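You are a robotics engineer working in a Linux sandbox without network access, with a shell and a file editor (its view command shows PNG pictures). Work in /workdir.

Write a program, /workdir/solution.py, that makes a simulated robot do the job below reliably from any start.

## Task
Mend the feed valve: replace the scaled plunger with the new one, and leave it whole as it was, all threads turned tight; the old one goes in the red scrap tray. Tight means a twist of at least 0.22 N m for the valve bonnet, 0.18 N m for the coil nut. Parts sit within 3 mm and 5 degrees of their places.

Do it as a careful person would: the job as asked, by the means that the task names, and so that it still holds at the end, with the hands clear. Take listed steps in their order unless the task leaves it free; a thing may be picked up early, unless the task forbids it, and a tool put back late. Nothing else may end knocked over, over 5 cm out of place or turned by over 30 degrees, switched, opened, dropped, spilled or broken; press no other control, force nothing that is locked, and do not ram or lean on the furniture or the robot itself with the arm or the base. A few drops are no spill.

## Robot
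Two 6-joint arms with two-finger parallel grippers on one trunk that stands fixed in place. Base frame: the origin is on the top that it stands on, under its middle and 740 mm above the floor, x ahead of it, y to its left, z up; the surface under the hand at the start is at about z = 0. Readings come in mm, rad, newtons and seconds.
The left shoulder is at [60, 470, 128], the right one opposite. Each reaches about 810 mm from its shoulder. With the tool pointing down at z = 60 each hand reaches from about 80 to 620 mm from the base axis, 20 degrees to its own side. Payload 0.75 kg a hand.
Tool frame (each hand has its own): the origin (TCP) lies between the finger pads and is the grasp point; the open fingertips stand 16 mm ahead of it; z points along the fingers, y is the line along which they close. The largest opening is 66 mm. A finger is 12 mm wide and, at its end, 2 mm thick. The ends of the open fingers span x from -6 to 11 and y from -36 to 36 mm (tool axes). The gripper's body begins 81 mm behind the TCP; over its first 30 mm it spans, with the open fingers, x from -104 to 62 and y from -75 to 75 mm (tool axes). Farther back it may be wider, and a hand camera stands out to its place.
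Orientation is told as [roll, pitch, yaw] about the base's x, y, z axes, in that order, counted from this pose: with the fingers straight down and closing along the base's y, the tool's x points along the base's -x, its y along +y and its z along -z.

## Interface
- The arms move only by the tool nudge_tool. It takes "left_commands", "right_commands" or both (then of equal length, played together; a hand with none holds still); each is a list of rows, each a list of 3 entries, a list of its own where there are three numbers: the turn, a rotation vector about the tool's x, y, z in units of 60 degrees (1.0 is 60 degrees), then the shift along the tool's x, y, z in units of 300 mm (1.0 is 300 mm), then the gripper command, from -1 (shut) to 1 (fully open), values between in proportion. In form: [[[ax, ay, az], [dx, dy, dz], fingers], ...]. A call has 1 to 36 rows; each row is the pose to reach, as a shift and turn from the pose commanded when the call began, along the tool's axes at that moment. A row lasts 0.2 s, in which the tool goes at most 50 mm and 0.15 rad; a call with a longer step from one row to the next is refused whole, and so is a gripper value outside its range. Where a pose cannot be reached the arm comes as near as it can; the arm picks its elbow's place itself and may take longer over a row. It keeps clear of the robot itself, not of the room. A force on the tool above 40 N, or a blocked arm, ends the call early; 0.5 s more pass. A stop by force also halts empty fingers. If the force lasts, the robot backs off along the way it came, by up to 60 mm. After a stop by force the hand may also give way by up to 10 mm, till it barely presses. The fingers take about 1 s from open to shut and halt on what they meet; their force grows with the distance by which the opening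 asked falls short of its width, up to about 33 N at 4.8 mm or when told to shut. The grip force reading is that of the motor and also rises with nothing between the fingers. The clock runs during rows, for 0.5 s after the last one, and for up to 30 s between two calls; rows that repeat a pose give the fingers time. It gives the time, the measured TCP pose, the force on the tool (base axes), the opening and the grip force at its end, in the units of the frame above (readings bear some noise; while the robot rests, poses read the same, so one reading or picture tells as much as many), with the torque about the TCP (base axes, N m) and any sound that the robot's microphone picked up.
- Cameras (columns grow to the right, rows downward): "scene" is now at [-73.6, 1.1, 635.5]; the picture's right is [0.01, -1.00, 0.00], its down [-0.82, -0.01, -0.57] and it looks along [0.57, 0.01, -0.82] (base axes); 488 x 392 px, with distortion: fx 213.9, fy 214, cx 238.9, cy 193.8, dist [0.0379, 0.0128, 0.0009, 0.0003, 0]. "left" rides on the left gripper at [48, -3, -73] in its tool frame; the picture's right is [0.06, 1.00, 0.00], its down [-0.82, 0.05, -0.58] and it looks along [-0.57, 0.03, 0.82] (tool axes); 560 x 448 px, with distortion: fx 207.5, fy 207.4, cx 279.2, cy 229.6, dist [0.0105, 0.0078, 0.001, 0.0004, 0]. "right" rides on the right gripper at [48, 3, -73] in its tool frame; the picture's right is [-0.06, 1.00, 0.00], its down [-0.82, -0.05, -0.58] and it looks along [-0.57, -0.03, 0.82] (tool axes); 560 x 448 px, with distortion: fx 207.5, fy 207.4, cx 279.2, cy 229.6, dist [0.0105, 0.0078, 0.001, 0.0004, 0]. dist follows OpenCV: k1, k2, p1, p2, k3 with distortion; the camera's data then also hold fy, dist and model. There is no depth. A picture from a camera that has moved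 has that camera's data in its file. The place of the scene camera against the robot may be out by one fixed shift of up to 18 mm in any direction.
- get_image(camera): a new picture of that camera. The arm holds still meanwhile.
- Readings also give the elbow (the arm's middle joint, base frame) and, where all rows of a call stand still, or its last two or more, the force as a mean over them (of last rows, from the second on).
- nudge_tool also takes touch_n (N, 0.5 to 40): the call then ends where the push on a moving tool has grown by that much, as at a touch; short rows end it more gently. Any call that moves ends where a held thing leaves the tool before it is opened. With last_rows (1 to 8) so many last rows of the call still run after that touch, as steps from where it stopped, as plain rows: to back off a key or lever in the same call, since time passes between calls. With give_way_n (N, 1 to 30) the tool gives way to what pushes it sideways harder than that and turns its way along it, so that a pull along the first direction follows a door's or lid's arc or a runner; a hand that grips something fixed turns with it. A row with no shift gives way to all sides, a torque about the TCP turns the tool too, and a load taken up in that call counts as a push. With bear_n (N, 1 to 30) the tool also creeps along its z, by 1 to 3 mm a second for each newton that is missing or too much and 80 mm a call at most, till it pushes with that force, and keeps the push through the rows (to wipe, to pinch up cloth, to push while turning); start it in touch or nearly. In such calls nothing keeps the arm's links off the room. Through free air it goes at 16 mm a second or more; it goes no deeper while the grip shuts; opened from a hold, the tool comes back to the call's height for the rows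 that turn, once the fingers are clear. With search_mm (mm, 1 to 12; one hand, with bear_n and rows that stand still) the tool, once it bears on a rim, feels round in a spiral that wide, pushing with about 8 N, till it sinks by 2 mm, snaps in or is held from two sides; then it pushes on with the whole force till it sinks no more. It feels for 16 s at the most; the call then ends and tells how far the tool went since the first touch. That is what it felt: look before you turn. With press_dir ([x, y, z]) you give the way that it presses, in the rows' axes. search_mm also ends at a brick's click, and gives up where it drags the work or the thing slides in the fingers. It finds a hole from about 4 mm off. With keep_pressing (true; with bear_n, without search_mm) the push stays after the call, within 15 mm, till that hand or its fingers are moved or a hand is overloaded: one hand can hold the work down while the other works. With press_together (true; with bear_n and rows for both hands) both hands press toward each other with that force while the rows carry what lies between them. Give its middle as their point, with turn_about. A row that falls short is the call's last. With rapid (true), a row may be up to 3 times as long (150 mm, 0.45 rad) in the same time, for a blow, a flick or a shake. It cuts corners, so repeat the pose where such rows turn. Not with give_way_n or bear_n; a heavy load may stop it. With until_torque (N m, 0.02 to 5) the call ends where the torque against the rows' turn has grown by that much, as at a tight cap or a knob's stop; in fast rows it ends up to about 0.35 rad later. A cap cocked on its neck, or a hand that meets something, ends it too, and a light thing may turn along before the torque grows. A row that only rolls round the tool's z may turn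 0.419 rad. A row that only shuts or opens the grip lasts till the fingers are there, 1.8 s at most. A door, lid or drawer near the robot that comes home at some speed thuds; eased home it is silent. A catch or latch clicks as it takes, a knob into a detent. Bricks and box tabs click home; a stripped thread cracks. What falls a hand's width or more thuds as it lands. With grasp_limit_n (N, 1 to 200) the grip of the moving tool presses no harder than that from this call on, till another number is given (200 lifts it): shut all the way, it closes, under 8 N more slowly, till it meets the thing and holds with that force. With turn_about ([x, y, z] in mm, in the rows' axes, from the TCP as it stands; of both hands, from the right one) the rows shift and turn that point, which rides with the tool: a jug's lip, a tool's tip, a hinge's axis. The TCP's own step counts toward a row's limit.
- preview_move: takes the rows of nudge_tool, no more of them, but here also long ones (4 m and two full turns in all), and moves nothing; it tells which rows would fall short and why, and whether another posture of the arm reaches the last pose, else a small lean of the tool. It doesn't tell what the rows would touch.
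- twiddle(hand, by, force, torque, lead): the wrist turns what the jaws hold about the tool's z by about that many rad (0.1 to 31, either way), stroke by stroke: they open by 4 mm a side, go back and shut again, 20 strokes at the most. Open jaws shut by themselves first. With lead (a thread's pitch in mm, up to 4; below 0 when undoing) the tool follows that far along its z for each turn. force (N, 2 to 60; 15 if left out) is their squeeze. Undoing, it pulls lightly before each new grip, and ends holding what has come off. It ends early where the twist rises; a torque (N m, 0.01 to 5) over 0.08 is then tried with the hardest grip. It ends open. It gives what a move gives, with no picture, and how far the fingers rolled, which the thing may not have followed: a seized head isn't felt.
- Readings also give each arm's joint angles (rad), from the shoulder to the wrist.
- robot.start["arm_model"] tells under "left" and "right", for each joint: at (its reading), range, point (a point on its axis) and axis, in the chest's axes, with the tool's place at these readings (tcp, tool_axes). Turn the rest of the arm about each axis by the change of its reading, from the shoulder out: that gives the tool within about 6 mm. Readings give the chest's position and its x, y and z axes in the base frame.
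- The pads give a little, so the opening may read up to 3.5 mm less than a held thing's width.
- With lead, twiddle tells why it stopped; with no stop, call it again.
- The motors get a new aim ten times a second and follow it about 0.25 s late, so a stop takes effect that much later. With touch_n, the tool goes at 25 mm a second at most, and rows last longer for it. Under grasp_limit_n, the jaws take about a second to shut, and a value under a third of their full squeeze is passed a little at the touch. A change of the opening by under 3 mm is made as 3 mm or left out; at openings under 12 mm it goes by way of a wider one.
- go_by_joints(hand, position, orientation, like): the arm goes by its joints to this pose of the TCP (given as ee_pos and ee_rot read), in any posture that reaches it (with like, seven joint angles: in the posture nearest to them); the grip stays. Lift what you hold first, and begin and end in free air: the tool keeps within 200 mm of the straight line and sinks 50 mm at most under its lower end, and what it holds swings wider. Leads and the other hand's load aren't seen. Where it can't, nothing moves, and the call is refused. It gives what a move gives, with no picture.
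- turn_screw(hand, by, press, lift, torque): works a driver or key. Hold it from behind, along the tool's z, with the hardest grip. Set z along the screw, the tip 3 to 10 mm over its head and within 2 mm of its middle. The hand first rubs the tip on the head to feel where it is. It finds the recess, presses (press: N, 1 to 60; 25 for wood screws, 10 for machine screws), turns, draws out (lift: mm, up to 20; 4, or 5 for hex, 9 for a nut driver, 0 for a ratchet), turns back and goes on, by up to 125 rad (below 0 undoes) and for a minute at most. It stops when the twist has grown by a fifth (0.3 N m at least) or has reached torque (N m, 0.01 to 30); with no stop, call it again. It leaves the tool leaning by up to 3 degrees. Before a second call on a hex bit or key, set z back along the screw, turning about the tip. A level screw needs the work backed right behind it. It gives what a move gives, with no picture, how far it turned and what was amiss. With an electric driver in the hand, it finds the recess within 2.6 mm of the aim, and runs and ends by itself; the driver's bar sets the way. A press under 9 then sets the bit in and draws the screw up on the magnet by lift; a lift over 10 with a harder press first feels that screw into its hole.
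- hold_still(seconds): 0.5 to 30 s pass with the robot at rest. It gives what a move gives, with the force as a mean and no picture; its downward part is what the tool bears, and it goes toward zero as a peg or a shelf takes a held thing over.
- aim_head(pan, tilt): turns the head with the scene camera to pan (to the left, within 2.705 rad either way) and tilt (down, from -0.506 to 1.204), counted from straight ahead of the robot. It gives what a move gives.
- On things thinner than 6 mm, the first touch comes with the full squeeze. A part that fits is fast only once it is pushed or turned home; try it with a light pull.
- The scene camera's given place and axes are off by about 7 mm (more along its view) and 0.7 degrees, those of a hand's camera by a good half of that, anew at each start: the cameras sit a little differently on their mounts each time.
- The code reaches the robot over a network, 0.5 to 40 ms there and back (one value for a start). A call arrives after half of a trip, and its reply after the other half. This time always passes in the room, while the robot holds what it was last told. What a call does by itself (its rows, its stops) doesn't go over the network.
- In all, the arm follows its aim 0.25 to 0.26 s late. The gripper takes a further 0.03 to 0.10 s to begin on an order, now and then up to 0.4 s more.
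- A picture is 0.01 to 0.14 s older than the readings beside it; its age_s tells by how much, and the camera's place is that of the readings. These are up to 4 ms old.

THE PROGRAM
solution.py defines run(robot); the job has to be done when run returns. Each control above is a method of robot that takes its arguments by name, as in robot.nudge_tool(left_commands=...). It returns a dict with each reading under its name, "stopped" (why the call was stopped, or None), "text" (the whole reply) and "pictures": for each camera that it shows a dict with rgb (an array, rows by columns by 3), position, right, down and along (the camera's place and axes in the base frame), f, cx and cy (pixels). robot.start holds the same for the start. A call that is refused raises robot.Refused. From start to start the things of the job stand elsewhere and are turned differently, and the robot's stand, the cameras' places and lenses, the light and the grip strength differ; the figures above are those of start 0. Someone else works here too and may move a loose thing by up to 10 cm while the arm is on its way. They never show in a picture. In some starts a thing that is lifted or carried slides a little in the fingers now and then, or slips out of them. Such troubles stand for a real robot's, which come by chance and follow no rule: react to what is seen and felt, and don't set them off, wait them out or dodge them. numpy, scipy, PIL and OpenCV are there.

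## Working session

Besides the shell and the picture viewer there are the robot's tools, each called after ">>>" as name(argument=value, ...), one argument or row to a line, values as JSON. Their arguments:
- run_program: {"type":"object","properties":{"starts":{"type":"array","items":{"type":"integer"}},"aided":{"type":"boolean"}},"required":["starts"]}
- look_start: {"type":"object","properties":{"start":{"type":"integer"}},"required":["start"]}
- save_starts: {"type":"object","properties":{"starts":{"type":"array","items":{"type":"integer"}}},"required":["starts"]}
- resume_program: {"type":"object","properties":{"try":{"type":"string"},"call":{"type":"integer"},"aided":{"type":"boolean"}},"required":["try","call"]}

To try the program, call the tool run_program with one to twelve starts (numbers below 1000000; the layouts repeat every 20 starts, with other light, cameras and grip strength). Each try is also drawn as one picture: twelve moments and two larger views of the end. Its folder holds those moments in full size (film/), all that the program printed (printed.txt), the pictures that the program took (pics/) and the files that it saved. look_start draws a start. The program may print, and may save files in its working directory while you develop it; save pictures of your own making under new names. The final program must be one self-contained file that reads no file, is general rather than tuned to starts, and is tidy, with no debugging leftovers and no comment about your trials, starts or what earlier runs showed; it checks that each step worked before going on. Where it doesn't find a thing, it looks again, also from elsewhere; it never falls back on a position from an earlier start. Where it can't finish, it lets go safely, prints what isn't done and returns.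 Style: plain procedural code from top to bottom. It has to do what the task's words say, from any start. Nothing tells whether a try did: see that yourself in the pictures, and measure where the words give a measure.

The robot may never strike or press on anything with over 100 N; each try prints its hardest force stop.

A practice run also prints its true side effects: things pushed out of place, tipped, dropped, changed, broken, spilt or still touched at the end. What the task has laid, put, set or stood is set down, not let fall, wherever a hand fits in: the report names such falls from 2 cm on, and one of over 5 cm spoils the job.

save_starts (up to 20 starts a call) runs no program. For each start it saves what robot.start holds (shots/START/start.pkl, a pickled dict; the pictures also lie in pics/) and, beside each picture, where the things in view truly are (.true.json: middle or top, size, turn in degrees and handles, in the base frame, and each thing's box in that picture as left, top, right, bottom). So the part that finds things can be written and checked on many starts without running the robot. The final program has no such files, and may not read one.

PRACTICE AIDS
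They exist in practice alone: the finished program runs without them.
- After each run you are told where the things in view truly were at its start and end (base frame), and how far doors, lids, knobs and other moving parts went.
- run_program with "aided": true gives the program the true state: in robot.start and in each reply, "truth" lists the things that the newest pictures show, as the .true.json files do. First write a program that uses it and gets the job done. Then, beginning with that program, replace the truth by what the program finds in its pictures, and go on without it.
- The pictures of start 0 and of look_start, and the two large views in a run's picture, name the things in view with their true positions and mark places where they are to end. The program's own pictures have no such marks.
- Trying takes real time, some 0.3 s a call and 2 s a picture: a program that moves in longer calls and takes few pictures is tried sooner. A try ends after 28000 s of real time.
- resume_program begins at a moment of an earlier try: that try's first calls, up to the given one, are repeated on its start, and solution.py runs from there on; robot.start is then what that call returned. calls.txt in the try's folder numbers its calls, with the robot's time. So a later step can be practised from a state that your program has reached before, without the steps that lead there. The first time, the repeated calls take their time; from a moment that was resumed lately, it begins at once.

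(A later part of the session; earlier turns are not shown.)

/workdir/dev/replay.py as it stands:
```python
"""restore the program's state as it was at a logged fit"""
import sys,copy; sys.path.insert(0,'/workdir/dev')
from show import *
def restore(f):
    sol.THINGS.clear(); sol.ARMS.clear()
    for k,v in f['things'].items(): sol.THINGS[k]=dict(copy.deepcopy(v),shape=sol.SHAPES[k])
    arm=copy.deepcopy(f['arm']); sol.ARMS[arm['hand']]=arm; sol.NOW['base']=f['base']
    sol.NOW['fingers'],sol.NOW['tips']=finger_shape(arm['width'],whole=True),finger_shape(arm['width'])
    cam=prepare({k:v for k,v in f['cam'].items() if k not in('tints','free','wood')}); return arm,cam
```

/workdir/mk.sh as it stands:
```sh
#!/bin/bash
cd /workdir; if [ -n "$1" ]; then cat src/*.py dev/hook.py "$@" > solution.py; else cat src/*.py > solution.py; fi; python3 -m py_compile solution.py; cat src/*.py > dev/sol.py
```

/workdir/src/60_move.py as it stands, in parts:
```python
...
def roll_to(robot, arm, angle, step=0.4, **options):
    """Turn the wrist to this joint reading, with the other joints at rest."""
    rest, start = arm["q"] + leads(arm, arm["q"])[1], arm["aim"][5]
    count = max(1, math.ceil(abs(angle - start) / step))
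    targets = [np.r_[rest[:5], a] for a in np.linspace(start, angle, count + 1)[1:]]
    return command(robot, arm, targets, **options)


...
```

```bash
cd /workdir && cat src/80_job.py dev/hook.py dev/full.py
```

```text
# ---------------------------------------------------------------- parts on the valve

STROKE = 2.6


def valve():
    return THINGS["body"]["pose"]


def seated(name):
    return IN_BORE if "plunger" in name else ON_VALVE


def height_of(name):
    """How far the part is above its place in the valve."""
    bottom = PARTS[name]["bottom"]
    return apply(place_of(name), (0, 0, bottom))[2] - bottom


def check_on_valve(robot, arm, name):
    """Look whether the part is on the valve, if need be from higher up too. Returns its height, or None."""
    thing = THINGS[name]
    for attempt in range(2):
        if attempt:
            withdraw(robot, arm)
            glide(robot, arm, over_all(arm, hovering(arm, (5, 0, 150))))
        if inspect(robot, arm, name, IN_BORE if "plunger" in name else ON_AXIS):
            height = height_of(name)
            if height < (1.5 if "turn" in PARTS[name] else 5):
                thing["pose"] = raised(thing["pose"], -height)
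            return height_of(name)
    return None


def straddle(robot, arm, name, R):
    """Bring the open fingers down round a part of the valve."""
    set_grip(robot, arm, min(66, PARTS[name]["width"] + 16))
    travel(robot, arm, over_all(arm, grasp_pose(name, R)))
    if check_on_valve(robot, arm, name) is None:
        raise Failed(f"the {name} is not seen on the valve")
    settle(robot, arm, over_all(arm, grasp_pose(name, R)), 1.5)
    glide(robot, arm, grasp_pose(name, R), pace=12)
    inspect(robot, arm, name)
    settle(robot, arm, grasp_pose(name, R), 0.9)


def new_stroke(robot, arm, name, height, roll):
    """Open, roll the wrist back and take the threaded part again."""
    part = PARTS[name]
    THINGS[name]["pose"] = raised(valve(), height)
    for attempt in range(3):
        set_grip(robot, arm, part["width"] + 14)
        if attempt or norm(tool_pose(arm)[:2, 3] - valve()[:2, 3]) > 4.5 or tool_pose(arm)[2, 2] > -0.997:
            withdraw(robot, arm)
            straddle(robot, arm, name, pointing())
        roll_to(robot, arm, roll)
        settle(robot, arm, grasp_pose(name, pointing(yaw_of(tool_pose(arm)))), 1.2)
        set_grip(robot, arm, 0)
        if grips(arm, name):
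            return
    raise Failed(f"the fingers do not get a grip on the {name}")


def look_at_thread(robot, arm, name, height):
    """Open, turn the camera to the front and measure how high the part is on its thread."""
    set_grip(robot, arm, PARTS[name]["width"] + 14)
    if norm(tool_pose(arm)[:2, 3] - valve()[:2, 3]) > 4.5:
        withdraw(robot, arm)
    face(robot, arm, 0.0)
    THINGS[name]["pose"] = raised(valve(), height)
    height = check_on_valve(robot, arm, name)
    if height is None:
        raise Failed(f"the {name} is not seen on the valve")
    return height


def unscrew(robot, arm, name):
    """Turn the part out until it only rests on the end of its thread."""
    part = PARTS[name]
    height, pitch = min(part["travel"], height_of(name)), part["travel"] / part["turn"]
    for _ in range(3):
        for _ in range(math.ceil(((part["travel"] - height) / pitch + 1.5) / (2 * STROKE))):
            new_stroke(robot, arm, name, height, STROKE)
            if roll_to(robot, arm, STROKE - 0.6, 0.1) and roll_to(robot, arm, -STROKE):
                height = min(part["travel"], height + 2 * STROKE * pitch)
        height = look_at_thread(robot, arm, name, height)
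        if height > part["travel"] - 1.5:
            return
    raise Failed(f"the {name} does not come off its thread")


def lift_off(robot, arm, name, R):
    """Take the part between the fingers and draw it up until it is clear. Tells whether it came."""
    part = PARTS[name]
    start, clear = height_of(name), part["entry"] - part["bottom"] + 12
    settle(robot, arm, grasp_pose(name, R), 0.9)
    if not take_hold(robot, arm, name):
        return False
    glide(robot, arm, carrying(arm, valve(), start + 12), pace=3, free=False)
    if height_of(name) < start + 4:
        let_go(robot, arm, raised(valve(), start), seated(name))
        return False
    for _ in range(3):
        glide(robot, arm, carrying(arm, valve(), max(clear, height_of(name) + 15)), pace=7)
        if inspect(robot, arm, name) and height_of(name) > clear - 6:
            break
    return True


def take_off(robot, arm, name):
    R = grasp_axes(arm, name)
    for _ in range(3):
        straddle(robot, arm, name, R)
        if "turn" in PARTS[name]:
            unscrew(robot, arm, name)
        if lift_off(robot, arm, name, R):
            return
    raise Failed(f"the {name} does not come off")


def lower_in(robot, arm, seat):
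    """Lower the held part in short steps. Tells whether it reached the seat's height."""
    name = arm["holds"]
    while True:
        before = height_of(name)
        aim = max(before - 12, seat - 2.5)
        glide(robot, arm, carrying(arm, valve(), aim), pace=3, free=False)
        if aim < seat and height_of(name) < seat + 2:
            return True
        if before - height_of(name) < 0.45 * (before - aim):
            return False


def put_on(robot, arm):
    """Bring the held part over the valve and lower it onto its seat, or onto the start of its thread."""
    name = arm["holds"]
    part = PARTS[name]
    seat, hover = part.get("travel", 0.0), part["entry"] - part["bottom"] + 4
    outward, lean = reaching(arm, (0, 0, 155))
    yaw = outward if "plunger" in name and lean else 0.0
    glide(robot, arm, over_all(arm, tool_pose(arm)))
    inspect(robot, arm, name)
    travel(robot, arm, over_all(arm, carrying(arm, valve(), hover, yaw)))
    inspect(robot, arm, name)
    for attempt in range(9):
        shift = 1.3 * (attempt > 1) * np.array([math.cos(2.4 * attempt), math.sin(2.4 * attempt), 0])
        centre = frame(shift) @ valve()
        settle(robot, arm, carrying(arm, centre, hover), 1.0)
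        inspect(robot, arm, name)
        settle(robot, arm, carrying(arm, centre, hover), 0.6)
        arrived = lower_in(robot, arm, seat)
        inspect(robot, arm, name)
        if height_of(name) < seat + (3.5 if arrived else 1.5):
            return
        hover = height_of(name) + 4
        glide(robot, arm, carrying(arm, valve(), hover + 2), pace=4)
    raise Failed(f"the {name} does not go into its place")


def twist_felt(arm):
    return NOW["reply"][arm["hand"] + "_ft_torque"][2]


def screw_down(robot, arm, name, height):
    """Turn the part down its thread until it meets its seat, and return the twist of free turning."""
    part = PARTS[name]
    pitch = part["travel"] / part["turn"]
    left, felt = height / pitch, []
    while left > -2.5 * STROKE:
        if arm["q"][5] > STROKE - 0.1 or not grips(arm, name):
            new_stroke(robot, arm, name, max(0, left) * pitch - 0.5, -STROKE)
        start, fast = arm["q"][5], left > 2
        end = min(STROKE, start + left - 1.5) if fast else STROKE
        free = roll_to(robot, arm, end, 0.25 if fast else 0.05, until_torque=0.1)
        left -= arm["q"][5] - start
        if free:
            felt.append(twist_felt(arm))
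        elif left < 0.25 * part["turn"] or not felt:
            break
    return float(np.median(felt or [0.12]))


def tighten(robot, arm, name, idle):
    """Turn on in small steps until the twist is well above that of free turning. Returns the excess."""
    felt, wanted = [idle], 2.1 * PARTS[name]["tight"]
    if arm["q"][5] > STROKE - 1.0 or not grips(arm, name):
        new_stroke(robot, arm, name, 0.0, 0.0)
    for _ in range(40):
        held = roll_to(robot, arm, arm["aim"][5] + (0.02 if felt[-1] - idle > 0.2 else 0.04))
        felt.append(twist_felt(arm))
        if min(felt[-2:]) - idle > wanted or not held or arm["q"][5] > 2.9:
            break
    return max(map(min, zip(felt, felt[1:]))) - idle


def screw_on(robot, arm):
    """Turn the held part, which rests on the start of its thread, down and tight."""
    name = arm["holds"]
    height = PARTS[name]["travel"]
    on_axis = norm(apply(THINGS[name]["pose"], (0, 0, PARTS[name]["grip"]))) < 3
    if on_axis and tool_pose(arm)[2, 2] < -0.997:
        give_up_hold(arm, valve(), ON_VALVE)
    else:
        let_go(robot, arm, raised(valve(), height), ON_VALVE)
    for _ in range(3):
        reached = tighten(robot, arm, name, screw_down(robot, arm, name, height))
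        height = look_at_thread(robot, arm, name, 0.0)
        print(f"{name}: twist {reached:.2f} N m, {height:.1f} mm above its place")
        if reached > 1.4 * PARTS[name]["tight"] and height < 3:
            return
    raise Failed(f"the {name} does not turn tight")


def install(robot, arm):
    """Put the held part into its place in the valve."""
    name = arm["holds"]
    put_on(robot, arm)
    if "turn" in PARTS[name]:
        screw_on(robot, arm)
        return withdraw(robot, arm)
    let_go(robot, arm, upright(*valve()[:2, 3], 0, yaw_of(place_of(name))), seated(name))
    glide(robot, arm, over_all(arm, tool_pose(arm)), pace=12)
    height = check_on_valve(robot, arm, name)
    if height is None or height > 1:
        raise Lost(name)


# ---------------------------------------------------------------- the job

def find_again(robot, arm, name):
    """Look for a part that has slipped out or has not stayed in its place: on the valve, then on the board."""
    last = place_of(name)
    if arm["holds"]:
        give_up_hold(arm, last, STANDING)
    set_grip(robot, arm, opening_for(name))
    withdraw(robot, arm)
    thing = THINGS[name]
    if norm(last[:2, 3]) < 30:
        thing.update(pose=upright(0, 0, PARTS[name].get("travel", 0), yaw_of(last)), freedom=seated(name))
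        if check_on_valve(robot, arm, name) is not None:
            return
    thing.update(pose=standing(name, *last[:2, 3], yaw_of(last)), freedom=STANDING)
    search(robot, arm, name, last[:2, 3])


def move_part(robot, arm, name, deliver):
    """Take the part from where it is and deliver it. If it gets lost on the way, begin anew."""
    call_in(robot, arm)
    for _ in range(4):
        try:
            if THINGS[name]["freedom"] == STANDING:
                pick_up(robot, arm, name)
            else:
                take_off(robot, arm, name)
            return deliver(robot, arm)
        except Lost:
            print(f"the {name} is not where it should be; looking for it")
            find_again(robot, arm, name)
    raise Failed(f"the {name} keeps slipping out")


def get_ready(robot):
    """Find the board, the tray and the new plunger, and calibrate both arms."""
    for hand in ("left", "right"):
        set_up_arm(robot.start, hand)
    note(robot.start)
    NOW["base"] = inv(find_board(robot.start["pictures"]["scene"]))
    add_thing("board", np.eye(4), FIXED)
    add_thing("body", np.eye(4), IN_NEST)
    for name in ("old plunger", "bonnet", "coil", "washer", "nut"):
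        add_thing(name, np.eye(4), seated(name))
    for arm in ARMS.values():
        take_command(robot, arm, rest_pose(arm))
    for arm in sorted(ARMS.values(), key=lambda arm: -norm(shoulder(arm))):
        call_in(robot, arm)
        calibrate(robot, arm)
        if arm["hand"] == "left":
            search(robot, arm, "tray", (40, 200))
        else:
            add_thing("new plunger", standing("new plunger", 0, -500), STANDING)
            search(robot, arm, "new plunger", (-70, -120))


def nearest_arm(*names):
    """The arm that reaches all these things most easily."""
    return min(ARMS.values(), key=lambda arm: max(norm(shoulder(arm)[:2] - place_of(name)[:2, 3]) for name in names))


def mend(robot):
    get_ready(robot)
    arm = nearest_arm("body")
    for name in ("nut", "washer", "coil", "bonnet"):
        move_part(robot, arm, name, park)
    move_part(robot, nearest_arm("body", "tray"), "old plunger", scrap)
    move_part(robot, nearest_arm("body", "new plunger"), "new plunger", install)
    for name in ("bonnet", "coil", "washer", "nut"):
        move_part(robot, arm, name, install)
    travel(robot, arm, rest_pose(arm))


# ================= dev hook
import pickle as _pk, copy as _cp, traceback as _tb, time as _tm
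np.set_printoptions(linewidth=200, suppress=True, precision=2)
_LOG = []; _N = [0]; _FITS = []; _IM = [0]
class _Rec:
    def __init__(s, r): s.r = r; s.start = r.start; s.Refused = r.Refused
    def __getattr__(s, n):
        def f(**k):
            r = getattr(s.r, n)(**k); _N[0] += 1
            if n == 'get_image': _IM[0] = _N[0]
            _LOG.append((n, k, {a: b for a, b in r.items() if a != 'pictures'}, {h: (a.get('aim'), a['lead'].copy()) for h, a in ARMS.items()}))
            if r.get('stopped') and 'torque grew' not in r['stopped']: print('  [%d] STOPPED %s' % (_N[0], r['stopped']))
            for l in r['text'].split('\n'):
                if 'sound' in l or 'heard' in l or 'microph' in l: print('  [%d] %s' % (_N[0], l))
            return r
        return f
def say(*a): print('[%d]' % _N[0], *a)
def report(arm, cam, result):
    view = view_of(arm, result['errors'], result['poses'])
    _FITS.append(dict(n=_IM[0], hand=arm['hand'], cam={k: v for k, v in cam.items() if k not in ('tones', 'maps', 'tints', 'free')},
        view={k: v[1] for k, v in view.items()}, width=arm['width'], quality=result['quality'], count=result['count'], q=arm['q'].copy(),
        arm={k: _cp.deepcopy(v) for k, v in arm.items()}, base=NOW['base'], things={k: {a: b for a, b in v.items() if a != 'shape'} for k, v in THINGS.items()},
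        errors=result['errors'], poses=result['poses'],
        dots={k: np.c_[project(cam, apply(view[k][1], O[:, :3])), result['misses'][k], result['matches'][k][2]].astype(np.float32) for k, O in result['outlines'].items()}))
def truth(name):
    r = [l[2] for l in _LOG if 'truth' in l[2]]
    for x in r[::-1]:
        for t in x['truth']:
            if t['name'] == name and 'centre' in t: return t['centre'], t.get('yaw'), t.get('tilt')
def dev(main):
    def run(robot):
        try: main(_Rec(robot))
        except Failed as e: print('FAILED', e, [f.name for f in _tb.extract_tb(e.__traceback__) if f.name not in ('g','run','main')])
        except Exception: print(_tb.format_exc()[-900:])
        _pk.dump(dict(log=_LOG, fits=_FITS, start=robot.start), open('log.pkl', 'wb'))
    return run
def _wrap(fn,post=None):
    f=globals()[fn]
    def g(*a,**k):
        tag=' '.join([fn]+[x if isinstance(x,str) else x['hand'][0]+('+'+x['holds'] if x.get('holds') else '') for x in a if isinstance(x,str) or (isinstance(x,dict) and 'hand' in x)])
        if post is None: _TR.append('[%d] > %s'%(_N[0],tag))
        r=f(*a,**k)
        if post: _TR.append('[%d] %s = %s %s'%(_N[0],tag,r,post(a)))
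        return r
    globals()[fn]=g
_TR=[]
def _q(a): 
    f=_FITS[-1]; return ' '.join('%s %.2f'%(k[:3],v) for k,v in f['quality'].items() if f['count'][k])
def _p(name):
    P=place_of(name); return 'at %s tilt %s'%(apply(P,(0,0,PARTS[name]['bottom'])).round(1),(P[:2,2]*57.3).round(1))+(' inhand %s'%apply(THINGS[name]['pose'],(0,0,PARTS[name]['grip'])).round(1) if THINGS[name]['hand'] else '')
for _f in ('calibrate','search','pick_up','park','set_down','take_off','unscrew','scrap','put_on','screw_on','install','find_again','withdraw'): _wrap(_f)
_wrap('inspect',lambda a:_q(a)+' '+_p(a[2])); _wrap('spot',lambda a:_q(a)+' '+_p(a[2])); _wrap('take_bearings',_q); _wrap('find_fingertips',_q)
_wrap('spot_tray',lambda a:str(THINGS['tray']['pose'][:2,3]) if 'tray' in THINGS else ''); _wrap('is_bare',lambda a:str(a[2]))
_wrap('lower_in',lambda a:_p(a[1]['holds'])); _wrap('take_hold',lambda a:str(a[1]['width'])); _wrap('screw_down',lambda a:''); _wrap('tighten',lambda a:'')
def _miss(a):
    M=tool_pose(a[1]); return str((a[2][:3,3]-M[:3,3]).round(1))
_wrap('settle',_miss); _wrap('check_on_valve',lambda a:'')
def main(robot):
    try: mend(robot)
    finally: open('trace.txt','w').write('\n'.join(_TR)+'\n')
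run=dev(main)
```

>>> run_program(
  starts=[5,6,11,12,13,14],
)

```text
start 5: the program ran to its end; ended at 59 s after 42 calls; force stops 0; side effects: none; picture: runs/028_start5/film.png
truly, at the start (base frame, mm): new plunger middle [287.0, -272.0, 38.0], turned -36.0 degrees; valve coil middle [360.0, -20.0, 101.0], turned -90.0 degrees; coil washer middle [355.0, -20.0, 126.0], turned -90.0 degrees; valve bonnet middle [355.0, -20.0, 102.0], turned -90.0 degrees; coil nut middle [355.0, -20.0, 137.0], turned -90.0 degrees; red scrap tray top [405.0, 190.0, 16.0], turned -180.0 degrees; feed valve body middle [355.0, -20.0, 43.0], turned -90.0 degrees; valve kit board middle [355.0, -20.0, 14.0], turned -90.0 degrees; red scrap tray middle [405.0, 190.0, 26.0], turned -90.0 degrees; valve leaflet middle [644.0, 198.0, 133.0], turned -91.0 degrees; red plug middle [224.0, 438.0, 7.0], turned -90.0 degrees
truly, at the end (base frame, mm): new plunger middle [287.0, -272.0, 38.0], turned -36.0 degrees; valve coil middle [360.0, -20.0, 101.0], turned -90.0 degrees; coil washer middle [355.0, -20.0, 126.0], turned -90.0 degrees; valve bonnet middle [355.0, -20.0, 102.0], turned -90.0 degrees; coil nut middle [355.0, -20.0, 137.0], turned -90.0 degrees; red scrap tray top [405.0, 190.0, 16.0], turned -180.0 degrees; feed valve body middle [355.0, -20.0, 43.0], turned -90.0 degrees; valve kit board middle [355.0, -20.0, 14.0], turned -90.0 degrees; red scrap tray middle [405.0, 190.0, 26.0], turned -90.0 degrees; red plug middle [224.0, 438.0, 7.0], turned -90.0 degrees; red plug middle [224.0, 462.0, 7.0], turned -90.0 degrees; yellow plug middle [224.0, 485.0, 7.0], turned -90.0 degrees; red lead middle [381.0, 451.0, 3.0]; yellow plug middle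 [224.0, 509.0, 7.0], turned -90.0 degrees; green plug middle [224.0, 532.0, 7.0], turned -90.0 degrees; yellow lead middle [381.0, 498.0, 3.0]
g
    r=f(*a,**k)
  File "solution.py", line 1317, in unscrew
    new_stroke(robot, arm, name, height, STROKE)
    ~~~~~~~~~~^^^^^^^^^^^^^^^^^^^^^^^^^^^^^^^^^^
  File "solution.py", line 1290, in new_stroke
    roll_to(robot, arm, roll)
    ~~~~~~~^^^^^^^^^^^^^^^^^^
  File "solution.py", line 931, in roll_to
    return command(robot, arm, targets, **options)
  File "solution.py", line 842, in command
    reply = note(robot.nudge_tool(**{arm["hand"] + "_commands": rows}, **options))
                 ~~~~~~~~~~~~~~~~^^^^^^^^^^^^^^^^^^^^^^^^^^^^^^^^^^^^^^^^^^^^^^^^
  File "solution.py", line 1543, in f
    r = getattr(s.r, n)(**k); _N[0] += 1
           ~~~~~~~~~~~~^^
Refused: row 1 steps farther than a row can; nothing moved

start 6: the program ran to its end; ended at 52 s after 34 calls; force stops 0; side effects: none; picture: runs/028_start6/film.png
truly, at the start (base frame, mm): new plunger middle [275.0, 2.0, 38.0], turned 3.0 degrees; valve coil middle [360.0, -20.0, 101.0], turned -90.0 degrees; coil washer middle [355.0, -20.0, 126.0], turned -90.0 degrees; valve bonnet middle [355.0, -20.0, 102.0], turned -90.0 degrees; coil nut middle [355.0, -20.0, 137.0], turned -90.0 degrees; red scrap tray top [405.0, 190.0, 16.0], turned -180.0 degrees; feed valve body middle [355.0, -20.0, 43.0], turned -90.0 degrees; red scrap tray middle [405.0, 190.0, 26.0], turned -90.0 degrees; valve kit board middle [355.0, -20.0, 14.0], turned -90.0 degrees; valve leaflet middle [646.0, 189.0, 133.0], turned -90.0 degrees; red plug middle [224.0, 438.0, 7.0], turned -90.0 degrees; red lead middle [381.0, 451.0, 3.0]; red plug middle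 [224.0, 462.0, 7.0], turned -90.0 degrees
truly, at the end (base frame, mm): new plunger middle [275.0, 2.0, 38.0], turned 3.0 degrees; valve coil middle [360.0, -20.0, 101.0], turned -90.0 degrees; coil washer middle [355.0, -20.0, 126.0], turned -90.0 degrees; valve bonnet middle [355.0, -20.0, 102.0], turned -90.0 degrees; coil nut middle [355.0, -20.0, 137.0], turned -90.0 degrees; red scrap tray top [405.0, 190.0, 16.0], turned -180.0 degrees; feed valve body middle [355.0, -20.0, 43.0], turned -90.0 degrees; valve kit board middle [355.0, -20.0, 14.0], turned -90.0 degrees; red scrap tray middle [405.0, 190.0, 26.0], turned -90.0 degrees; red plug middle [224.0, 438.0, 7.0], turned -90.0 degrees; red plug middle [224.0, 462.0, 7.0], turned -90.0 degrees; yellow plug middle [224.0, 485.0, 7.0], turned -90.0 degrees; yellow plug middle [224.0, 509.0, 7.0], turned -90.0 degrees; red lead middle [381.0, 451.0, 3.0]; green plug middle [224.0, 532.0, 7.0], turned -90.0 degrees; yellow lead middle [381.0, 498.0, 3.0]
g
    r=f(*a,**k)
  File "solution.py", line 1317, in unscrew
    new_stroke(robot, arm, name, height, STROKE)
    ~~~~~~~~~~^^^^^^^^^^^^^^^^^^^^^^^^^^^^^^^^^^
  File "solution.py", line 1290, in new_stroke
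    roll_to(robot, arm, roll)
    ~~~~~~~^^^^^^^^^^^^^^^^^^
  File "solution.py", line 931, in roll_to
    return command(robot, arm, targets, **options)
  File "solution.py", line 842, in command
    reply = note(robot.nudge_tool(**{arm["hand"] + "_commands": rows}, **options))
                 ~~~~~~~~~~~~~~~~^^^^^^^^^^^^^^^^^^^^^^^^^^^^^^^^^^^^^^^^^^^^^^^^
  File "solution.py", line 1543, in f
    r = getattr(s.r, n)(**k); _N[0] += 1
           ~~~~~~~~~~~~^^
Refused: row 1 steps farther than a row can; nothing moved

start 11: the program ran to its end; ended at 53 s after 32 calls; force stops 0; side effects: none; picture: runs/028_start11/film.png
truly, at the start (base frame, mm): new plunger middle [324.0, -271.0, 38.0], turned -117.0 degrees; valve coil middle [360.0, -20.0, 101.0], turned -90.0 degrees; coil washer middle [355.0, -20.0, 126.0], turned -90.0 degrees; valve bonnet middle [355.0, -20.0, 102.0], turned -90.0 degrees; coil nut middle [355.0, -20.0, 137.0], turned -90.0 degrees; red scrap tray top [405.0, 190.0, 16.0], turned -180.0 degrees; red scrap tray middle [405.0, 190.0, 26.0], turned -90.0 degrees; feed valve body middle [355.0, -20.0, 43.0], turned -90.0 degrees; valve kit board middle [355.0, -20.0, 14.0], turned -90.0 degrees; valve leaflet middle [643.0, 187.0, 133.0], turned -89.0 degrees; red plug middle [224.0, 438.0, 7.0], turned -90.0 degrees; red lead middle [381.0, 450.0, 3.0]; red plug middle [224.0, 462.0, 7.0], turned -90.0 degrees; yellow plug middle [224.0, 485.0, 7.0], turned -90.0 degrees
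truly, at the end (base frame, mm): new plunger middle [324.0, -271.0, 38.0], turned -117.0 degrees; valve coil middle [360.0, -20.0, 101.0], turned -90.0 degrees; coil washer middle [355.0, -20.0, 126.0], turned -90.0 degrees; valve bonnet middle [355.0, -20.0, 102.0], turned -90.0 degrees; coil nut middle [355.0, -20.0, 137.0], turned -90.0 degrees; red scrap tray top [405.0, 190.0, 16.0], turned -180.0 degrees; feed valve body middle [355.0, -20.0, 43.0], turned -90.0 degrees; valve kit board middle [355.0, -20.0, 14.0], turned -90.0 degrees; red scrap tray middle [405.0, 190.0, 26.0], turned -90.0 degrees; red plug middle [224.0, 438.0, 7.0], turned -90.0 degrees; red plug middle [224.0, 462.0, 7.0], turned -90.0 degrees; yellow plug middle [224.0, 485.0, 7.0], turned -90.0 degrees; red lead middle [381.0, 450.0, 3.0]; yellow plug middle [224.0, 509.0, 7.0], turned -90.0 degrees; green plug middle [224.0, 532.0, 7.0], turned -90.0 degrees; yellow lead middle [381.0, 498.0, 3.0]
g
    r=f(*a,**k)
  File "solution.py", line 1317, in unscrew
    new_stroke(robot, arm, name, height, STROKE)
    ~~~~~~~~~~^^^^^^^^^^^^^^^^^^^^^^^^^^^^^^^^^^
  File "solution.py", line 1290, in new_stroke
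    roll_to(robot, arm, roll)
    ~~~~~~~^^^^^^^^^^^^^^^^^^
  File "solution.py", line 931, in roll_to
    return command(robot, arm, targets, **options)
  File "solution.py", line 842, in command
    reply = note(robot.nudge_tool(**{arm["hand"] + "_commands": rows}, **options))
                 ~~~~~~~~~~~~~~~~^^^^^^^^^^^^^^^^^^^^^^^^^^^^^^^^^^^^^^^^^^^^^^^^
  File "solution.py", line 1543, in f
    r = getattr(s.r, n)(**k); _N[0] += 1
           ~~~~~~~~~~~~^^
Refused: row 1 steps farther than a row can; nothing moved

start 12: the program ran to its end; ended at 50 s after 33 calls; force stops 0; side effects: none; picture: runs/028_start12/film.png
truly, at the start (base frame, mm): new plunger middle [237.0, -194.0, 38.0], turned 10.0 degrees; valve coil middle [360.0, -20.0, 101.0], turned -90.0 degrees; coil washer middle [355.0, -20.0, 126.0], turned -90.0 degrees; valve bonnet middle [355.0, -20.0, 102.0], turned -90.0 degrees; coil nut middle [355.0, -20.0, 137.0], turned -90.0 degrees; red scrap tray top [405.0, 190.0, 16.0], turned -180.0 degrees; red scrap tray middle [405.0, 190.0, 26.0], turned -90.0 degrees; feed valve body middle [355.0, -20.0, 43.0], turned -90.0 degrees; valve kit board middle [355.0, -20.0, 14.0], turned -90.0 degrees; valve leaflet middle [644.0, 183.0, 133.0], turned -90.0 degrees; red plug middle [224.0, 438.0, 7.0], turned -90.0 degrees; red lead middle [381.0, 450.0, 3.0]; red plug middle [224.0, 462.0, 7.0], turned -90.0 degrees; blue work t-shirt middle [358.0, -558.0, 48.0], its own corners (two of the hem, then the upper outer ends) [[349.0, -465.0, 9.0], [377.0, -569.0, 6.0], [228.0, -478.0, 16.0], [417.0, -489.0, 5.0]], the middle of its top edge [325.0, -667.0, 9.0], 12% lying open
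truly, at the end (base frame, mm): new plunger middle [237.0, -194.0, 38.0], turned 10.0 degrees; valve coil middle [360.0, -20.0, 101.0], turned -90.0 degrees; coil washer middle [355.0, -20.0, 126.0], turned -90.0 degrees; valve bonnet middle [355.0, -20.0, 102.0], turned -90.0 degrees; coil nut middle [355.0, -20.0, 137.0], turned -90.0 degrees; red scrap tray top [405.0, 190.0, 16.0], turned -180.0 degrees; feed valve body middle [355.0, -20.0, 43.0], turned -90.0 degrees; valve kit board middle [355.0, -20.0, 14.0], turned -90.0 degrees; red scrap tray middle [405.0, 190.0, 26.0], turned -90.0 degrees; red plug middle [224.0, 438.0, 7.0], turned -90.0 degrees; red plug middle [224.0, 462.0, 7.0], turned -90.0 degrees; yellow plug middle [224.0, 485.0, 7.0], turned -90.0 degrees; yellow plug middle [224.0, 509.0, 7.0], turned -90.0 degrees; red lead middle [381.0, 450.0, 3.0]; green plug middle [224.0, 532.0, 7.0], turned -90.0 degrees; yellow lead middle [381.0, 498.0, 3.0]
g
    r=f(*a,**k)
  File "solution.py", line 1317, in unscrew
    new_stroke(robot, arm, name, height, STROKE)
    ~~~~~~~~~~^^^^^^^^^^^^^^^^^^^^^^^^^^^^^^^^^^
  File "solution.py", line 1290, in new_stroke
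    roll_to(robot, arm, roll)
    ~~~~~~~^^^^^^^^^^^^^^^^^^
  File "solution.py", line 931, in roll_to
    return command(robot, arm, targets, **options)
  File "solution.py", line 842, in command
    reply = note(robot.nudge_tool(**{arm["hand"] + "_commands": rows}, **options))
                 ~~~~~~~~~~~~~~~~^^^^^^^^^^^^^^^^^^^^^^^^^^^^^^^^^^^^^^^^^^^^^^^^
  File "solution.py", line 1543, in f
    r = getattr(s.r, n)(**k); _N[0] += 1
           ~~~~~~~~~~~~^^
Refused: row 1 steps farther than a row can; nothing moved

start 13: the program ran to its end; ended at 52 s after 35 calls; force stops 0; side effects: none; picture: runs/028_start13/film.png
truly, at the start (base frame, mm): new plunger middle [267.0, -120.0, 38.0], turned -152.0 degrees; valve coil middle [360.0, -20.0, 101.0], turned -90.0 degrees; coil washer middle [355.0, -20.0, 126.0], turned -90.0 degrees; valve bonnet middle [355.0, -20.0, 102.0], turned -90.0 degrees; coil nut middle [355.0, -20.0, 137.0], turned -90.0 degrees; red scrap tray top [405.0, 190.0, 16.0], turned -180.0 degrees; red scrap tray middle [405.0, 190.0, 26.0], turned -90.0 degrees; feed valve body middle [355.0, -20.0, 43.0], turned -90.0 degrees; valve kit board middle [355.0, -20.0, 14.0], turned -90.0 degrees; valve leaflet middle [637.0, 195.0, 133.0], turned -90.0 degrees; red plug middle [224.0, 438.0, 7.0], turned -90.0 degrees; red lead middle [381.0, 451.0, 3.0]; red plug middle [224.0, 462.0, 7.0], turned -90.0 degrees; yellow plug middle [224.0, 485.0, 7.0], turned -90.0 degrees
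truly, at the end (base frame, mm): new plunger middle [267.0, -120.0, 38.0], turned -152.0 degrees; valve coil middle [360.0, -20.0, 101.0], turned -90.0 degrees; coil washer middle [355.0, -20.0, 126.0], turned -90.0 degrees; valve bonnet middle [355.0, -20.0, 102.0], turned -90.0 degrees; coil nut middle [355.0, -20.0, 137.0], turned -90.0 degrees; red scrap tray top [405.0, 190.0, 16.0], turned -180.0 degrees; feed valve body middle [355.0, -20.0, 43.0], turned -90.0 degrees; valve kit board middle [355.0, -20.0, 14.0], turned -90.0 degrees; red scrap tray middle [405.0, 190.0, 26.0], turned -90.0 degrees; red plug middle [224.0, 438.0, 7.0], turned -90.0 degrees; red plug middle [224.0, 462.0, 7.0], turned -90.0 degrees; yellow plug middle [224.0, 485.0, 7.0], turned -90.0 degrees; red lead middle [381.0, 451.0, 3.0]; yellow plug middle [224.0, 509.0, 7.0], turned -90.0 degrees; yellow lead middle [381.0, 498.0, 3.0]; green plug middle [224.0, 532.0, 7.0], turned -90.0 degrees
g
    r=f(*a,**k)
  File "solution.py", line 1317, in unscrew
    new_stroke(robot, arm, name, height, STROKE)
    ~~~~~~~~~~^^^^^^^^^^^^^^^^^^^^^^^^^^^^^^^^^^
  File "solution.py", line 1290, in new_stroke
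    roll_to(robot, arm, roll)
    ~~~~~~~^^^^^^^^^^^^^^^^^^
  File "solution.py", line 931, in roll_to
    return command(robot, arm, targets, **options)
  File "solution.py", line 842, in command
    reply = note(robot.nudge_tool(**{arm["hand"] + "_commands": rows}, **options))
                 ~~~~~~~~~~~~~~~~^^^^^^^^^^^^^^^^^^^^^^^^^^^^^^^^^^^^^^^^^^^^^^^^
  File "solution.py", line 1543, in f
    r = getattr(s.r, n)(**k); _N[0] += 1
           ~~~~~~~~~~~~^^
Refused: row 1 steps farther than a row can; nothing moved

start 14: the program ran to its end; ended at 48 s after 30 calls; force stops 0; side effects: none; picture: runs/028_start14/film.png
truly, at the start (base frame, mm): new plunger middle [269.0, -181.0, 38.0], turned 12.0 degrees; valve coil middle [360.0, -20.0, 101.0], turned -90.0 degrees; coil washer middle [355.0, -20.0, 126.0], turned -90.0 degrees; valve bonnet middle [355.0, -20.0, 102.0], turned -90.0 degrees; coil nut middle [355.0, -20.0, 137.0], turned -90.0 degrees; red scrap tray top [405.0, 190.0, 16.0], turned -180.0 degrees; feed valve body middle [355.0, -20.0, 43.0], turned -90.0 degrees; red scrap tray middle [405.0, 190.0, 26.0], turned -90.0 degrees; valve kit board middle [355.0, -20.0, 14.0], turned -90.0 degrees; valve leaflet middle [645.0, 225.0, 133.0], turned -89.0 degrees; red plug middle [224.0, 438.0, 7.0], turned -90.0 degrees; red lead middle [381.0, 450.0, 3.0]; red plug middle [224.0, 462.0, 7.0], turned -90.0 degrees; yellow plug middle [224.0, 485.0, 7.0], turned -90.0 degrees; yellow lead middle [381.0, 498.0, 3.0]
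truly, at the end (base frame, mm): new plunger middle [269.0, -181.0, 38.0], turned 12.0 degrees; valve coil middle [360.0, -20.0, 101.0], turned -90.0 degrees; coil washer middle [355.0, -20.0, 126.0], turned -90.0 degrees; valve bonnet middle [355.0, -20.0, 102.0], turned -90.0 degrees; coil nut middle [355.0, -20.0, 137.0], turned -90.0 degrees; red scrap tray top [405.0, 190.0, 16.0], turned -180.0 degrees; feed valve body middle [355.0, -20.0, 43.0], turned -90.0 degrees; valve kit board middle [355.0, -20.0, 14.0], turned -90.0 degrees; red scrap tray middle [405.0, 190.0, 26.0], turned -90.0 degrees; red plug middle [224.0, 438.0, 7.0], turned -90.0 degrees; red plug middle [224.0, 462.0, 7.0], turned -90.0 degrees; yellow plug middle [224.0, 485.0, 7.0], turned -90.0 degrees; yellow plug middle [224.0, 509.0, 7.0], turned -90.0 degrees; red lead middle [381.0, 450.0, 3.0]; green plug middle [224.0, 532.0, 7.0], turned -90.0 degrees; yellow lead middle [381.0, 498.0, 3.0]
g
    r=f(*a,**k)
  File "solution.py", line 1317, in unscrew
    new_stroke(robot, arm, name, height, STROKE)
    ~~~~~~~~~~^^^^^^^^^^^^^^^^^^^^^^^^^^^^^^^^^^
  File "solution.py", line 1290, in new_stroke
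    roll_to(robot, arm, roll)
    ~~~~~~~^^^^^^^^^^^^^^^^^^
  File "solution.py", line 931, in roll_to
    return command(robot, arm, targets, **options)
  File "solution.py", line 842, in command
    reply = note(robot.nudge_tool(**{arm["hand"] + "_commands": rows}, **options))
                 ~~~~~~~~~~~~~~~~^^^^^^^^^^^^^^^^^^^^^^^^^^^^^^^^^^^^^^^^^^^^^^^^
  File "solution.py", line 1543, in f
    r = getattr(s.r, n)(**k); _N[0] += 1
           ~~~~~~~~~~~~^^
Refused: row 1 steps farther than a row can; nothing moved
```

```bash
cd /workdir && python3 - <<'E'
import re
p='src/60_move.py'; s=open(p).read()
s=s.replace("for a in np.linspace(start, angle, count + 1)[1:]]","for a in np.linspace(start, angle, count + 1)]")
open(p,'w').write(s)
E
./mk.sh dev/full.py; for p in coil bonnet washer nut; do echo == $p; timeout 130 python3 dev/t_inhand.py $p 027_start18 027_start9 026_start18 2>&1 | tail -20; done; cat dev/t_inhand.py
```

```text
== coil
026_start18 
  coi [ 3.7 -2.5]: -0.3,0.3(97) -0.7,26.8(94)
027_start18 
  coi [ 4.  -0.1]: -0.3,-0.2(97) -0.3,-0.3(96) -0.3,5.7(99) 
  coi [ 3.9 -0.7]: -0.4,0.3(99) -0.5,0.4(98) -0.5,0.3(98) -0.5,0.4(98) -0.5,0.4(97)
027_start9 
  coi [4.7 0.6]: -0.2,-0.8(97) -0.2,-0.8(100) -0.1,-0.7(100) 
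  coi [4.5 0.3]: -0.5,-0.1(100) -0.4,2.2(99) -0.4,2.2(99) -0.4,2.2(99) -0.4,2.2(97)
== bonnet
026_start18 
027_start18 
  bon [-0.2  0.3]: 1.0,0.3(71) 1.0,0.3(74) 1.0,0.4(81) 
  bon [-0.2 -1.3]: -0.1,-0.5(86) -0.1,1.4(77) -0.1,1.3(75) -0.1,1.4(75) -0.2,1.3(68)
027_start9 
  bon [-0.8  0.6]: 0.2,-0.3(71) 0.3,-0.9(86) 0.4,-1.0(84) 
  bon [-1.9 -1.7]: -0.3,-0.7(79) -0.3,-1.0(84) -0.4,-1.3(87) -0.5,-1.3(86) -0.5,-1.5(77)
== washer
026_start18 
  was [2.  1.4]: -1.0,-0.3(79) -1.1,0.6(100) -1.3,0.3(86)
027_start18 
  was [2.8 0.2]: -0.2,-0.1(90) -0.2,0.0(95) -0.3,-0.0(90) 
  was [ 3.2 -0.4]: -0.0,0.4(93) -0.2,0.7(95) -0.0,1.0(100) 0.0,0.9(100) 0.2,0.6(98)
027_start9 
  was [2.4 2.2]: 1.4,-0.2(100) 1.5,0.2(100) 1.3,0.3(91) 
  was [ 3. -0.]: 0.3,0.3(91) 0.3,0.6(100) 0.4,0.5(100) 0.5,0.3(100) 0.6,0.1(100)
== nut
026_start18 
  nut [ 0.  -1.7]: 0.8,0.3(95) 0.7,0.4(98) 0.7,0.0(99)
027_start18 
  nut [0.9 0.4]: -0.1,0.2(99) -0.1,0.3(96) -0.1,0.1(99) 
  nut [-0.3 -0.6]: -0.1,-0.1(100) -0.2,-0.2(98) -0.1,0.2(96) -0.1,0.2(100) -0.1,0.2(95)
027_start9 
  nut [-0.5 -0.3]: -0.6,-0.3(98) -0.6,-0.5(98) 
  nut [-0.2 -1. ]: -0.4,-0.1(89) -0.4,-0.1(94) 
  nut [-0.3 -2. ]: -0.1,-0.0(95) -0.2,0.2(99) -0.2,0.4(99) -0.2,0.4(100) -0.3,0.6(98)
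import sys,glob; sys.path.insert(0,'/workdir/dev')
from replay import *
which=sys.argv[1]
for run in sorted(sum([glob.glob('/workdir/runs/%s*'%a) for a in sys.argv[2:]],[])):
    run=run.split('/')[-1]; pose=None; out=[]; last=None
    for f in fits(run):
        name=f['arm']['holds']
        if name!=last: pose=None; last=name
        if not name or which not in name or name not in f['quality']: continue
        arm,cam=restore(f); th=sol.THINGS[name]; th['freedom']=sol.IN_HAND
        first=pose is None
        if first:
            th['pose']=squared(name,th['pose']); p0=apply(th['pose'],(0,0,PARTS[name]['grip'])); out.append('\n  %s %s:'%(name[:3],p0[[0,2]].round(1)))
        else: th['pose']=pose
        res=[]; sol.report=lambda a,c,r:res.append(r)
        ok=examine(arm,cam,name,JUST_TAKEN if first else None); pose=th['pose']
        d=apply(pose,(0,0,PARTS[name]['grip']))-p0
        out.append('%.1f,%.1f(%.0f%s)'%(d[0],d[2],100*res[-1]['quality'][name],'' if ok else '!'))
        if len(out)>14: break
    print(run,' '.join(out))
```

>>> run_program(
  starts=[5],
)

```text
start 5: the program ran to its end; ended at 1300 s after 840 calls; force stops 0; side effects: none; picture: runs/029_start5/film.png
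truly, at the start (base frame, mm): new plunger middle [287.0, -272.0, 38.0], turned -36.0 degrees; valve coil middle [360.0, -20.0, 101.0], turned -90.0 degrees; coil washer middle [355.0, -20.0, 126.0], turned -90.0 degrees; valve bonnet middle [355.0, -20.0, 102.0], turned -90.0 degrees; coil nut middle [355.0, -20.0, 137.0], turned -90.0 degrees; red scrap tray top [405.0, 190.0, 16.0], turned -180.0 degrees; feed valve body middle [355.0, -20.0, 43.0], turned -90.0 degrees; valve kit board middle [355.0, -20.0, 14.0], turned -90.0 degrees; red scrap tray middle [405.0, 190.0, 26.0], turned -90.0 degrees; valve leaflet middle [644.0, 198.0, 133.0], turned -91.0 degrees; red plug middle [224.0, 438.0, 7.0], turned -90.0 degrees
truly, at the end (base frame, mm): new plunger middle [356.0, -20.0, 84.0], turned -22.0 degrees; valve coil middle [359.0, -20.0, 101.0], turned -91.0 degrees; coil washer middle [354.0, -19.0, 126.0], turned -120.0 degrees; valve bonnet middle [355.0, -20.0, 102.0], turned 16.0 degrees; coil nut middle [356.0, -19.0, 137.0], turned -76.0 degrees; scaled plunger middle [406.0, 188.0, 42.0], turned -88.0 degrees; red scrap tray top [406.0, 190.0, 16.0], turned -180.0 degrees; feed valve body middle [355.0, -20.0, 43.0], turned -90.0 degrees; valve kit board middle [355.0, -20.0, 14.0], turned -90.0 degrees; red scrap tray middle [406.0, 190.0, 26.0], turned -90.0 degrees; red plug middle [224.0, 438.0, 7.0], turned -90.0 degrees; red plug middle [224.0, 462.0, 7.0], turned -90.0 degrees; yellow plug middle [224.0, 485.0, 7.0], turned -90.0 degrees; red lead middle [381.0, 451.0, 3.0]; yellow plug middle [224.0, 509.0, 7.0], turned -90.0 degrees; green plug middle [224.0, 532.0, 7.0], turned -90.0 degrees
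  [92] STOPPED stopped in row 6 (right hand): the held thing left the tool; the commanded pose is now the measured one
  [92] heard: thud
the nut is not where it should be; looking for it
  [107] STOPPED stopped in row 5 (right hand): the held thing left the tool; the commanded pose is now the measured one
the nut is not where it should be; looking for it
bonnet: twist 0.02 N m, 0.0 mm above its place
bonnet: twist 0.00 N m, 0.0 mm above its place
bonnet: twist 0.47 N m, 0.0 mm above its place
nut: twist 0.05 N m, 0.0 mm above its place
nut: twist 0.07 N m, 0.0 mm above its place
nut: twist 0.05 N m, 0.0 mm above its place
FAILED the nut does not turn tight ['mend', 'move_part', 'install', 'screw_on']
```

```bash
cd /workdir && cat runs/029_start5/trace.txt | cut -c1-170 | awk 'NR<60'; echo ...; grep -n "screw_down\|tighten\|screw_on\|check_on" runs/029_start5/trace.txt | tail -30; cat dev/calls.py dev/joints.py
```

```text
[2] > calibrate l
[4] find_fingertips l = True tip 0.97
[4] take_bearings l = True boa 0.85 bod 0.75 bon 0.93 coi 0.70
[6] take_bearings l = True boa 0.78 bod 0.90 bon 1.00 coi 0.99 was 0.78 nut 0.97
[8] take_bearings l = True boa 0.85 bod 0.84 bon 0.74 coi 0.95 was 0.98 nut 0.95
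[10] take_bearings l = True boa 0.84 bod 0.88 bon 0.85 coi 0.95 was 0.92 nut 0.81
[10] > search l tray
[12] take_bearings l = True boa 0.86 bod 0.72 coi 1.00
[12] spot_tray l = True [ 50.25 210.  ]
[13] > calibrate r
[15] find_fingertips r = True tip 0.98
[15] take_bearings r = True boa 0.86 bod 0.80 coi 0.94
[17] take_bearings r = True boa 0.84 bod 0.93 bon 0.85 coi 0.97 was 0.90 nut 0.97
[19] take_bearings r = True boa 0.88 bod 0.87 bon 0.77 coi 0.96 was 0.98 nut 0.95
[21] take_bearings r = True boa 0.87 bod 0.88 bon 0.80 coi 1.00 was 0.95 nut 0.88
[21] > search r new plunger
[23] take_bearings r = True boa 0.87 bod 0.89 coi 1.00
[23] spot r new plunger = True boa 0.87 bod 0.89 coi 1.00 new 0.63 at [ -67.9 -252.6   12. ] tilt [-0. -0.]
[23] > take_off r nut
[26] inspect r nut = True boa 0.78 bod 0.89 bon 0.83 coi 0.99 was 1.00 nut 0.84 at [  0.2  -0.  129.5] tilt [0. 0.]
[26] check_on_valve r nut = 0.0 
[26] settle r = None [-0.2  0.7 -1.2]
[28] inspect r nut = True boa 0.83 bod 0.84 bon 1.00 coi 0.97 was 1.00 nut 0.97 at [  0.1   0.  129.7] tilt [0. 0.]
[29] settle r = None [ 0.  -0.1 -1.4]
[29] > unscrew r nut
[32] settle r = None [ 0.3 -0.4  0.6]
[39] settle r = None [ 0.5 -0.2  1.3]
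[44] settle r = None [-0.2 -0.4 -0.2]
[52] settle r = None [ 0.2 -0.7 -1.6]
[59] settle r = None [-0.5  0.2 -0.5]
[64] settle r = None [-0.6 -0.7  0.1]
[70] settle r = None [ 1.   0.6 -0.7]
[76] settle r = None [-0.9 -0.3 -1.9]
[82] inspect r nut = True boa 0.79 bod 0.88 coi 0.99 was 0.97 nut 0.94 at [  0.1   0.2 136.7] tilt [-0.  0.]
[82] check_on_valve r nut = 7.041556277738238 
[86] settle r = None [0.6 0.1 0.5]
[88] inspect r+nut nut = True boa 0.82 bod 0.86 coi 0.99 was 1.00 nut 0.96 at [  0.2   0.4 136.8] tilt [-0.1  0. ] inhand [-0.4 -0.2 -1.1]
[88] take_hold r nut = True 26.8
[91] inspect r+nut nut = True boa 0.83 bod 0.87 bon 0.79 coi 0.99 was 0.98 nut 0.99 at [  1.1   2.  164.5] tilt [-0.2 -0.2] inhand [-0.3 -0.3 -1.1]
[91] > park r+nut
[93] > find_again r+nut nut
[94] > withdraw r
[95] > search r nut
[97] take_bearings r = True boa 0.89 bod 0.89 coi 1.00
[97] spot r nut = True boa 0.89 bod 0.89 coi 1.00 nut 0.67 at [-163.5 -147.4   12. ] tilt [0. 0.]
[97] > pick_up r nut
[100] spot r nut = True boa 0.98 nut 0.70 at [-165.2 -148.2   12. ] tilt [0. 0.]
[102] inspect r nut = True boa 1.00 nut 0.59 at [-165.3 -148.2   12. ] tilt [0. 0.]
[104] settle r = None [ 0.2  0.7 -0.3]
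[106] inspect r+nut nut = True boa 1.00 nut 0.68 at [-164.4 -148.6    9.1] tilt [-0.  -0.1] inhand [-0.7 -0.   3.7]
[106] take_hold r nut = True 26.3
[106] > park r+nut
[108] > find_again r+nut nut
[109] > withdraw r
[110] > search r nut
[112] take_bearings r = True boa 0.91 bod 1.00
[112] spot r nut = True boa 0.92 bod 1.00 nut 0.55 at [-164.5 -149.7   12. ] tilt [0. 0.]
[112] > pick_up r nut
[115] spot r nut = True boa 0.94 nut 0.59 at [-166.1 -149.    12. ] tilt [-0.  0.]
...
80:[151] check_on_valve r washer = 0.0 
94:[172] check_on_valve r coil = 0.0 
108:[191] check_on_valve r bonnet = 0.0 
118:[222] check_on_valve r bonnet = 6.067818617950621 
129:[242] check_on_valve l old plunger = 0.0 
157:[283] check_on_valve r new plunger = 0.0 
173:[302] > screw_on r+bonnet
174:[304] screw_down r bonnet = 0.12 
175:[344] tighten r bonnet = 0.020000000000000018 
177:[347] check_on_valve r bonnet = 0.0 
180:[360] screw_down r bonnet = 0.13 
182:[405] tighten r bonnet = 0.0 
184:[408] check_on_valve r bonnet = 0.0 
186:[416] screw_down r bonnet = 0.12 
188:[445] tighten r bonnet = 0.47 
190:[448] check_on_valve r bonnet = 0.0 
208:[478] check_on_valve r coil = 0.0 
245:[554] check_on_valve r washer = 0.0 
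263:[579] > screw_on r+nut
267:[592] check_on_valve r nut = 4.96549899407168 
277:[613] check_on_valve r nut = 0.0 
289:[671] screw_down r nut = 0.07 
291:[715] tighten r nut = 0.04999999999999999 
293:[718] check_on_valve r nut = 0.0 
296:[732] screw_down r nut = 0.05 
298:[775] tighten r nut = 0.06999999999999999 
300:[778] check_on_valve r nut = 0.0 
303:[793] screw_down r nut = 0.06 
305:[837] tighten r nut = 0.05 
307:[840] check_on_valve r nut = 0.0 
import sys,pickle,numpy as np
np.set_printoptions(linewidth=220,suppress=True,precision=2)
L=pickle.load(open('/workdir/runs/%s/log.pkl'%sys.argv[1],'rb'))['log']
a,b=int(sys.argv[2]),int(sys.argv[3])
last='right'
for i,(n,k,r,x) in enumerate(L,1):
    h=k.get('hand') or k.get('camera') or ('left' if 'left_commands' in k else 'right' if 'right_commands' in k else last); last=h
    if not a<=i<=b: continue
    if n=='get_image': print(i,'image',h); continue
    rows=k.get(h+'_commands'); d=''
    if rows: d='%dr t%s s%s g%.2f'%(len(rows),np.round(np.array(rows[-1][0])*1.047,2),np.round(np.array(rows[-1][1])*300,1),rows[-1][2])
    print(i,n[:5],h[0],d,'| t%.0f'%r['clock'],'p',np.array(r[h+'_ee_pos']),'q6 %.2f'%r[h+'_joint angles'][-1],'F',np.round(r[h+'_contact_force']),'T%.2f'%r[h+'_ft_torque'][2],'w',r[h+'_grip_width'],r[h+'_grasp_force'],(r.get('stopped') or '')[:60])
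import sys,pickle,numpy as np
np.set_printoptions(linewidth=220,suppress=True,precision=1)
L=pickle.load(open('/workdir/runs/%s/log.pkl'%sys.argv[1],'rb'))['log']
a,b=int(sys.argv[2]),int(sys.argv[3]); J=[0,1,3,4,5,6]; prev={}
for i,(n,k,r,x) in enumerate(L,1):
    if n=='get_image': continue
    h=k.get('hand') or ('left' if 'left_commands' in k else 'right')
    q=np.array(r[h+'_joint angles'])[J]; aim,lead=x[h]
    if aim is not None and h in prev and a<=i<=b and prev[h][1] is not None:
        f=lambda v:' '.join('%5.0f'%u for u in np.clip(1000*v,-999,999))
        print(i,h[0],'dq',f(q-prev[h][0]),'| daim',f(aim-prev[h][1]),'| aim-q',f(aim-q),'| lead',' '.join('%3.0f/%-3.0f'%(1000*u,1000*v) for u,v in lead.T))
    prev[h]=(q,aim)
```

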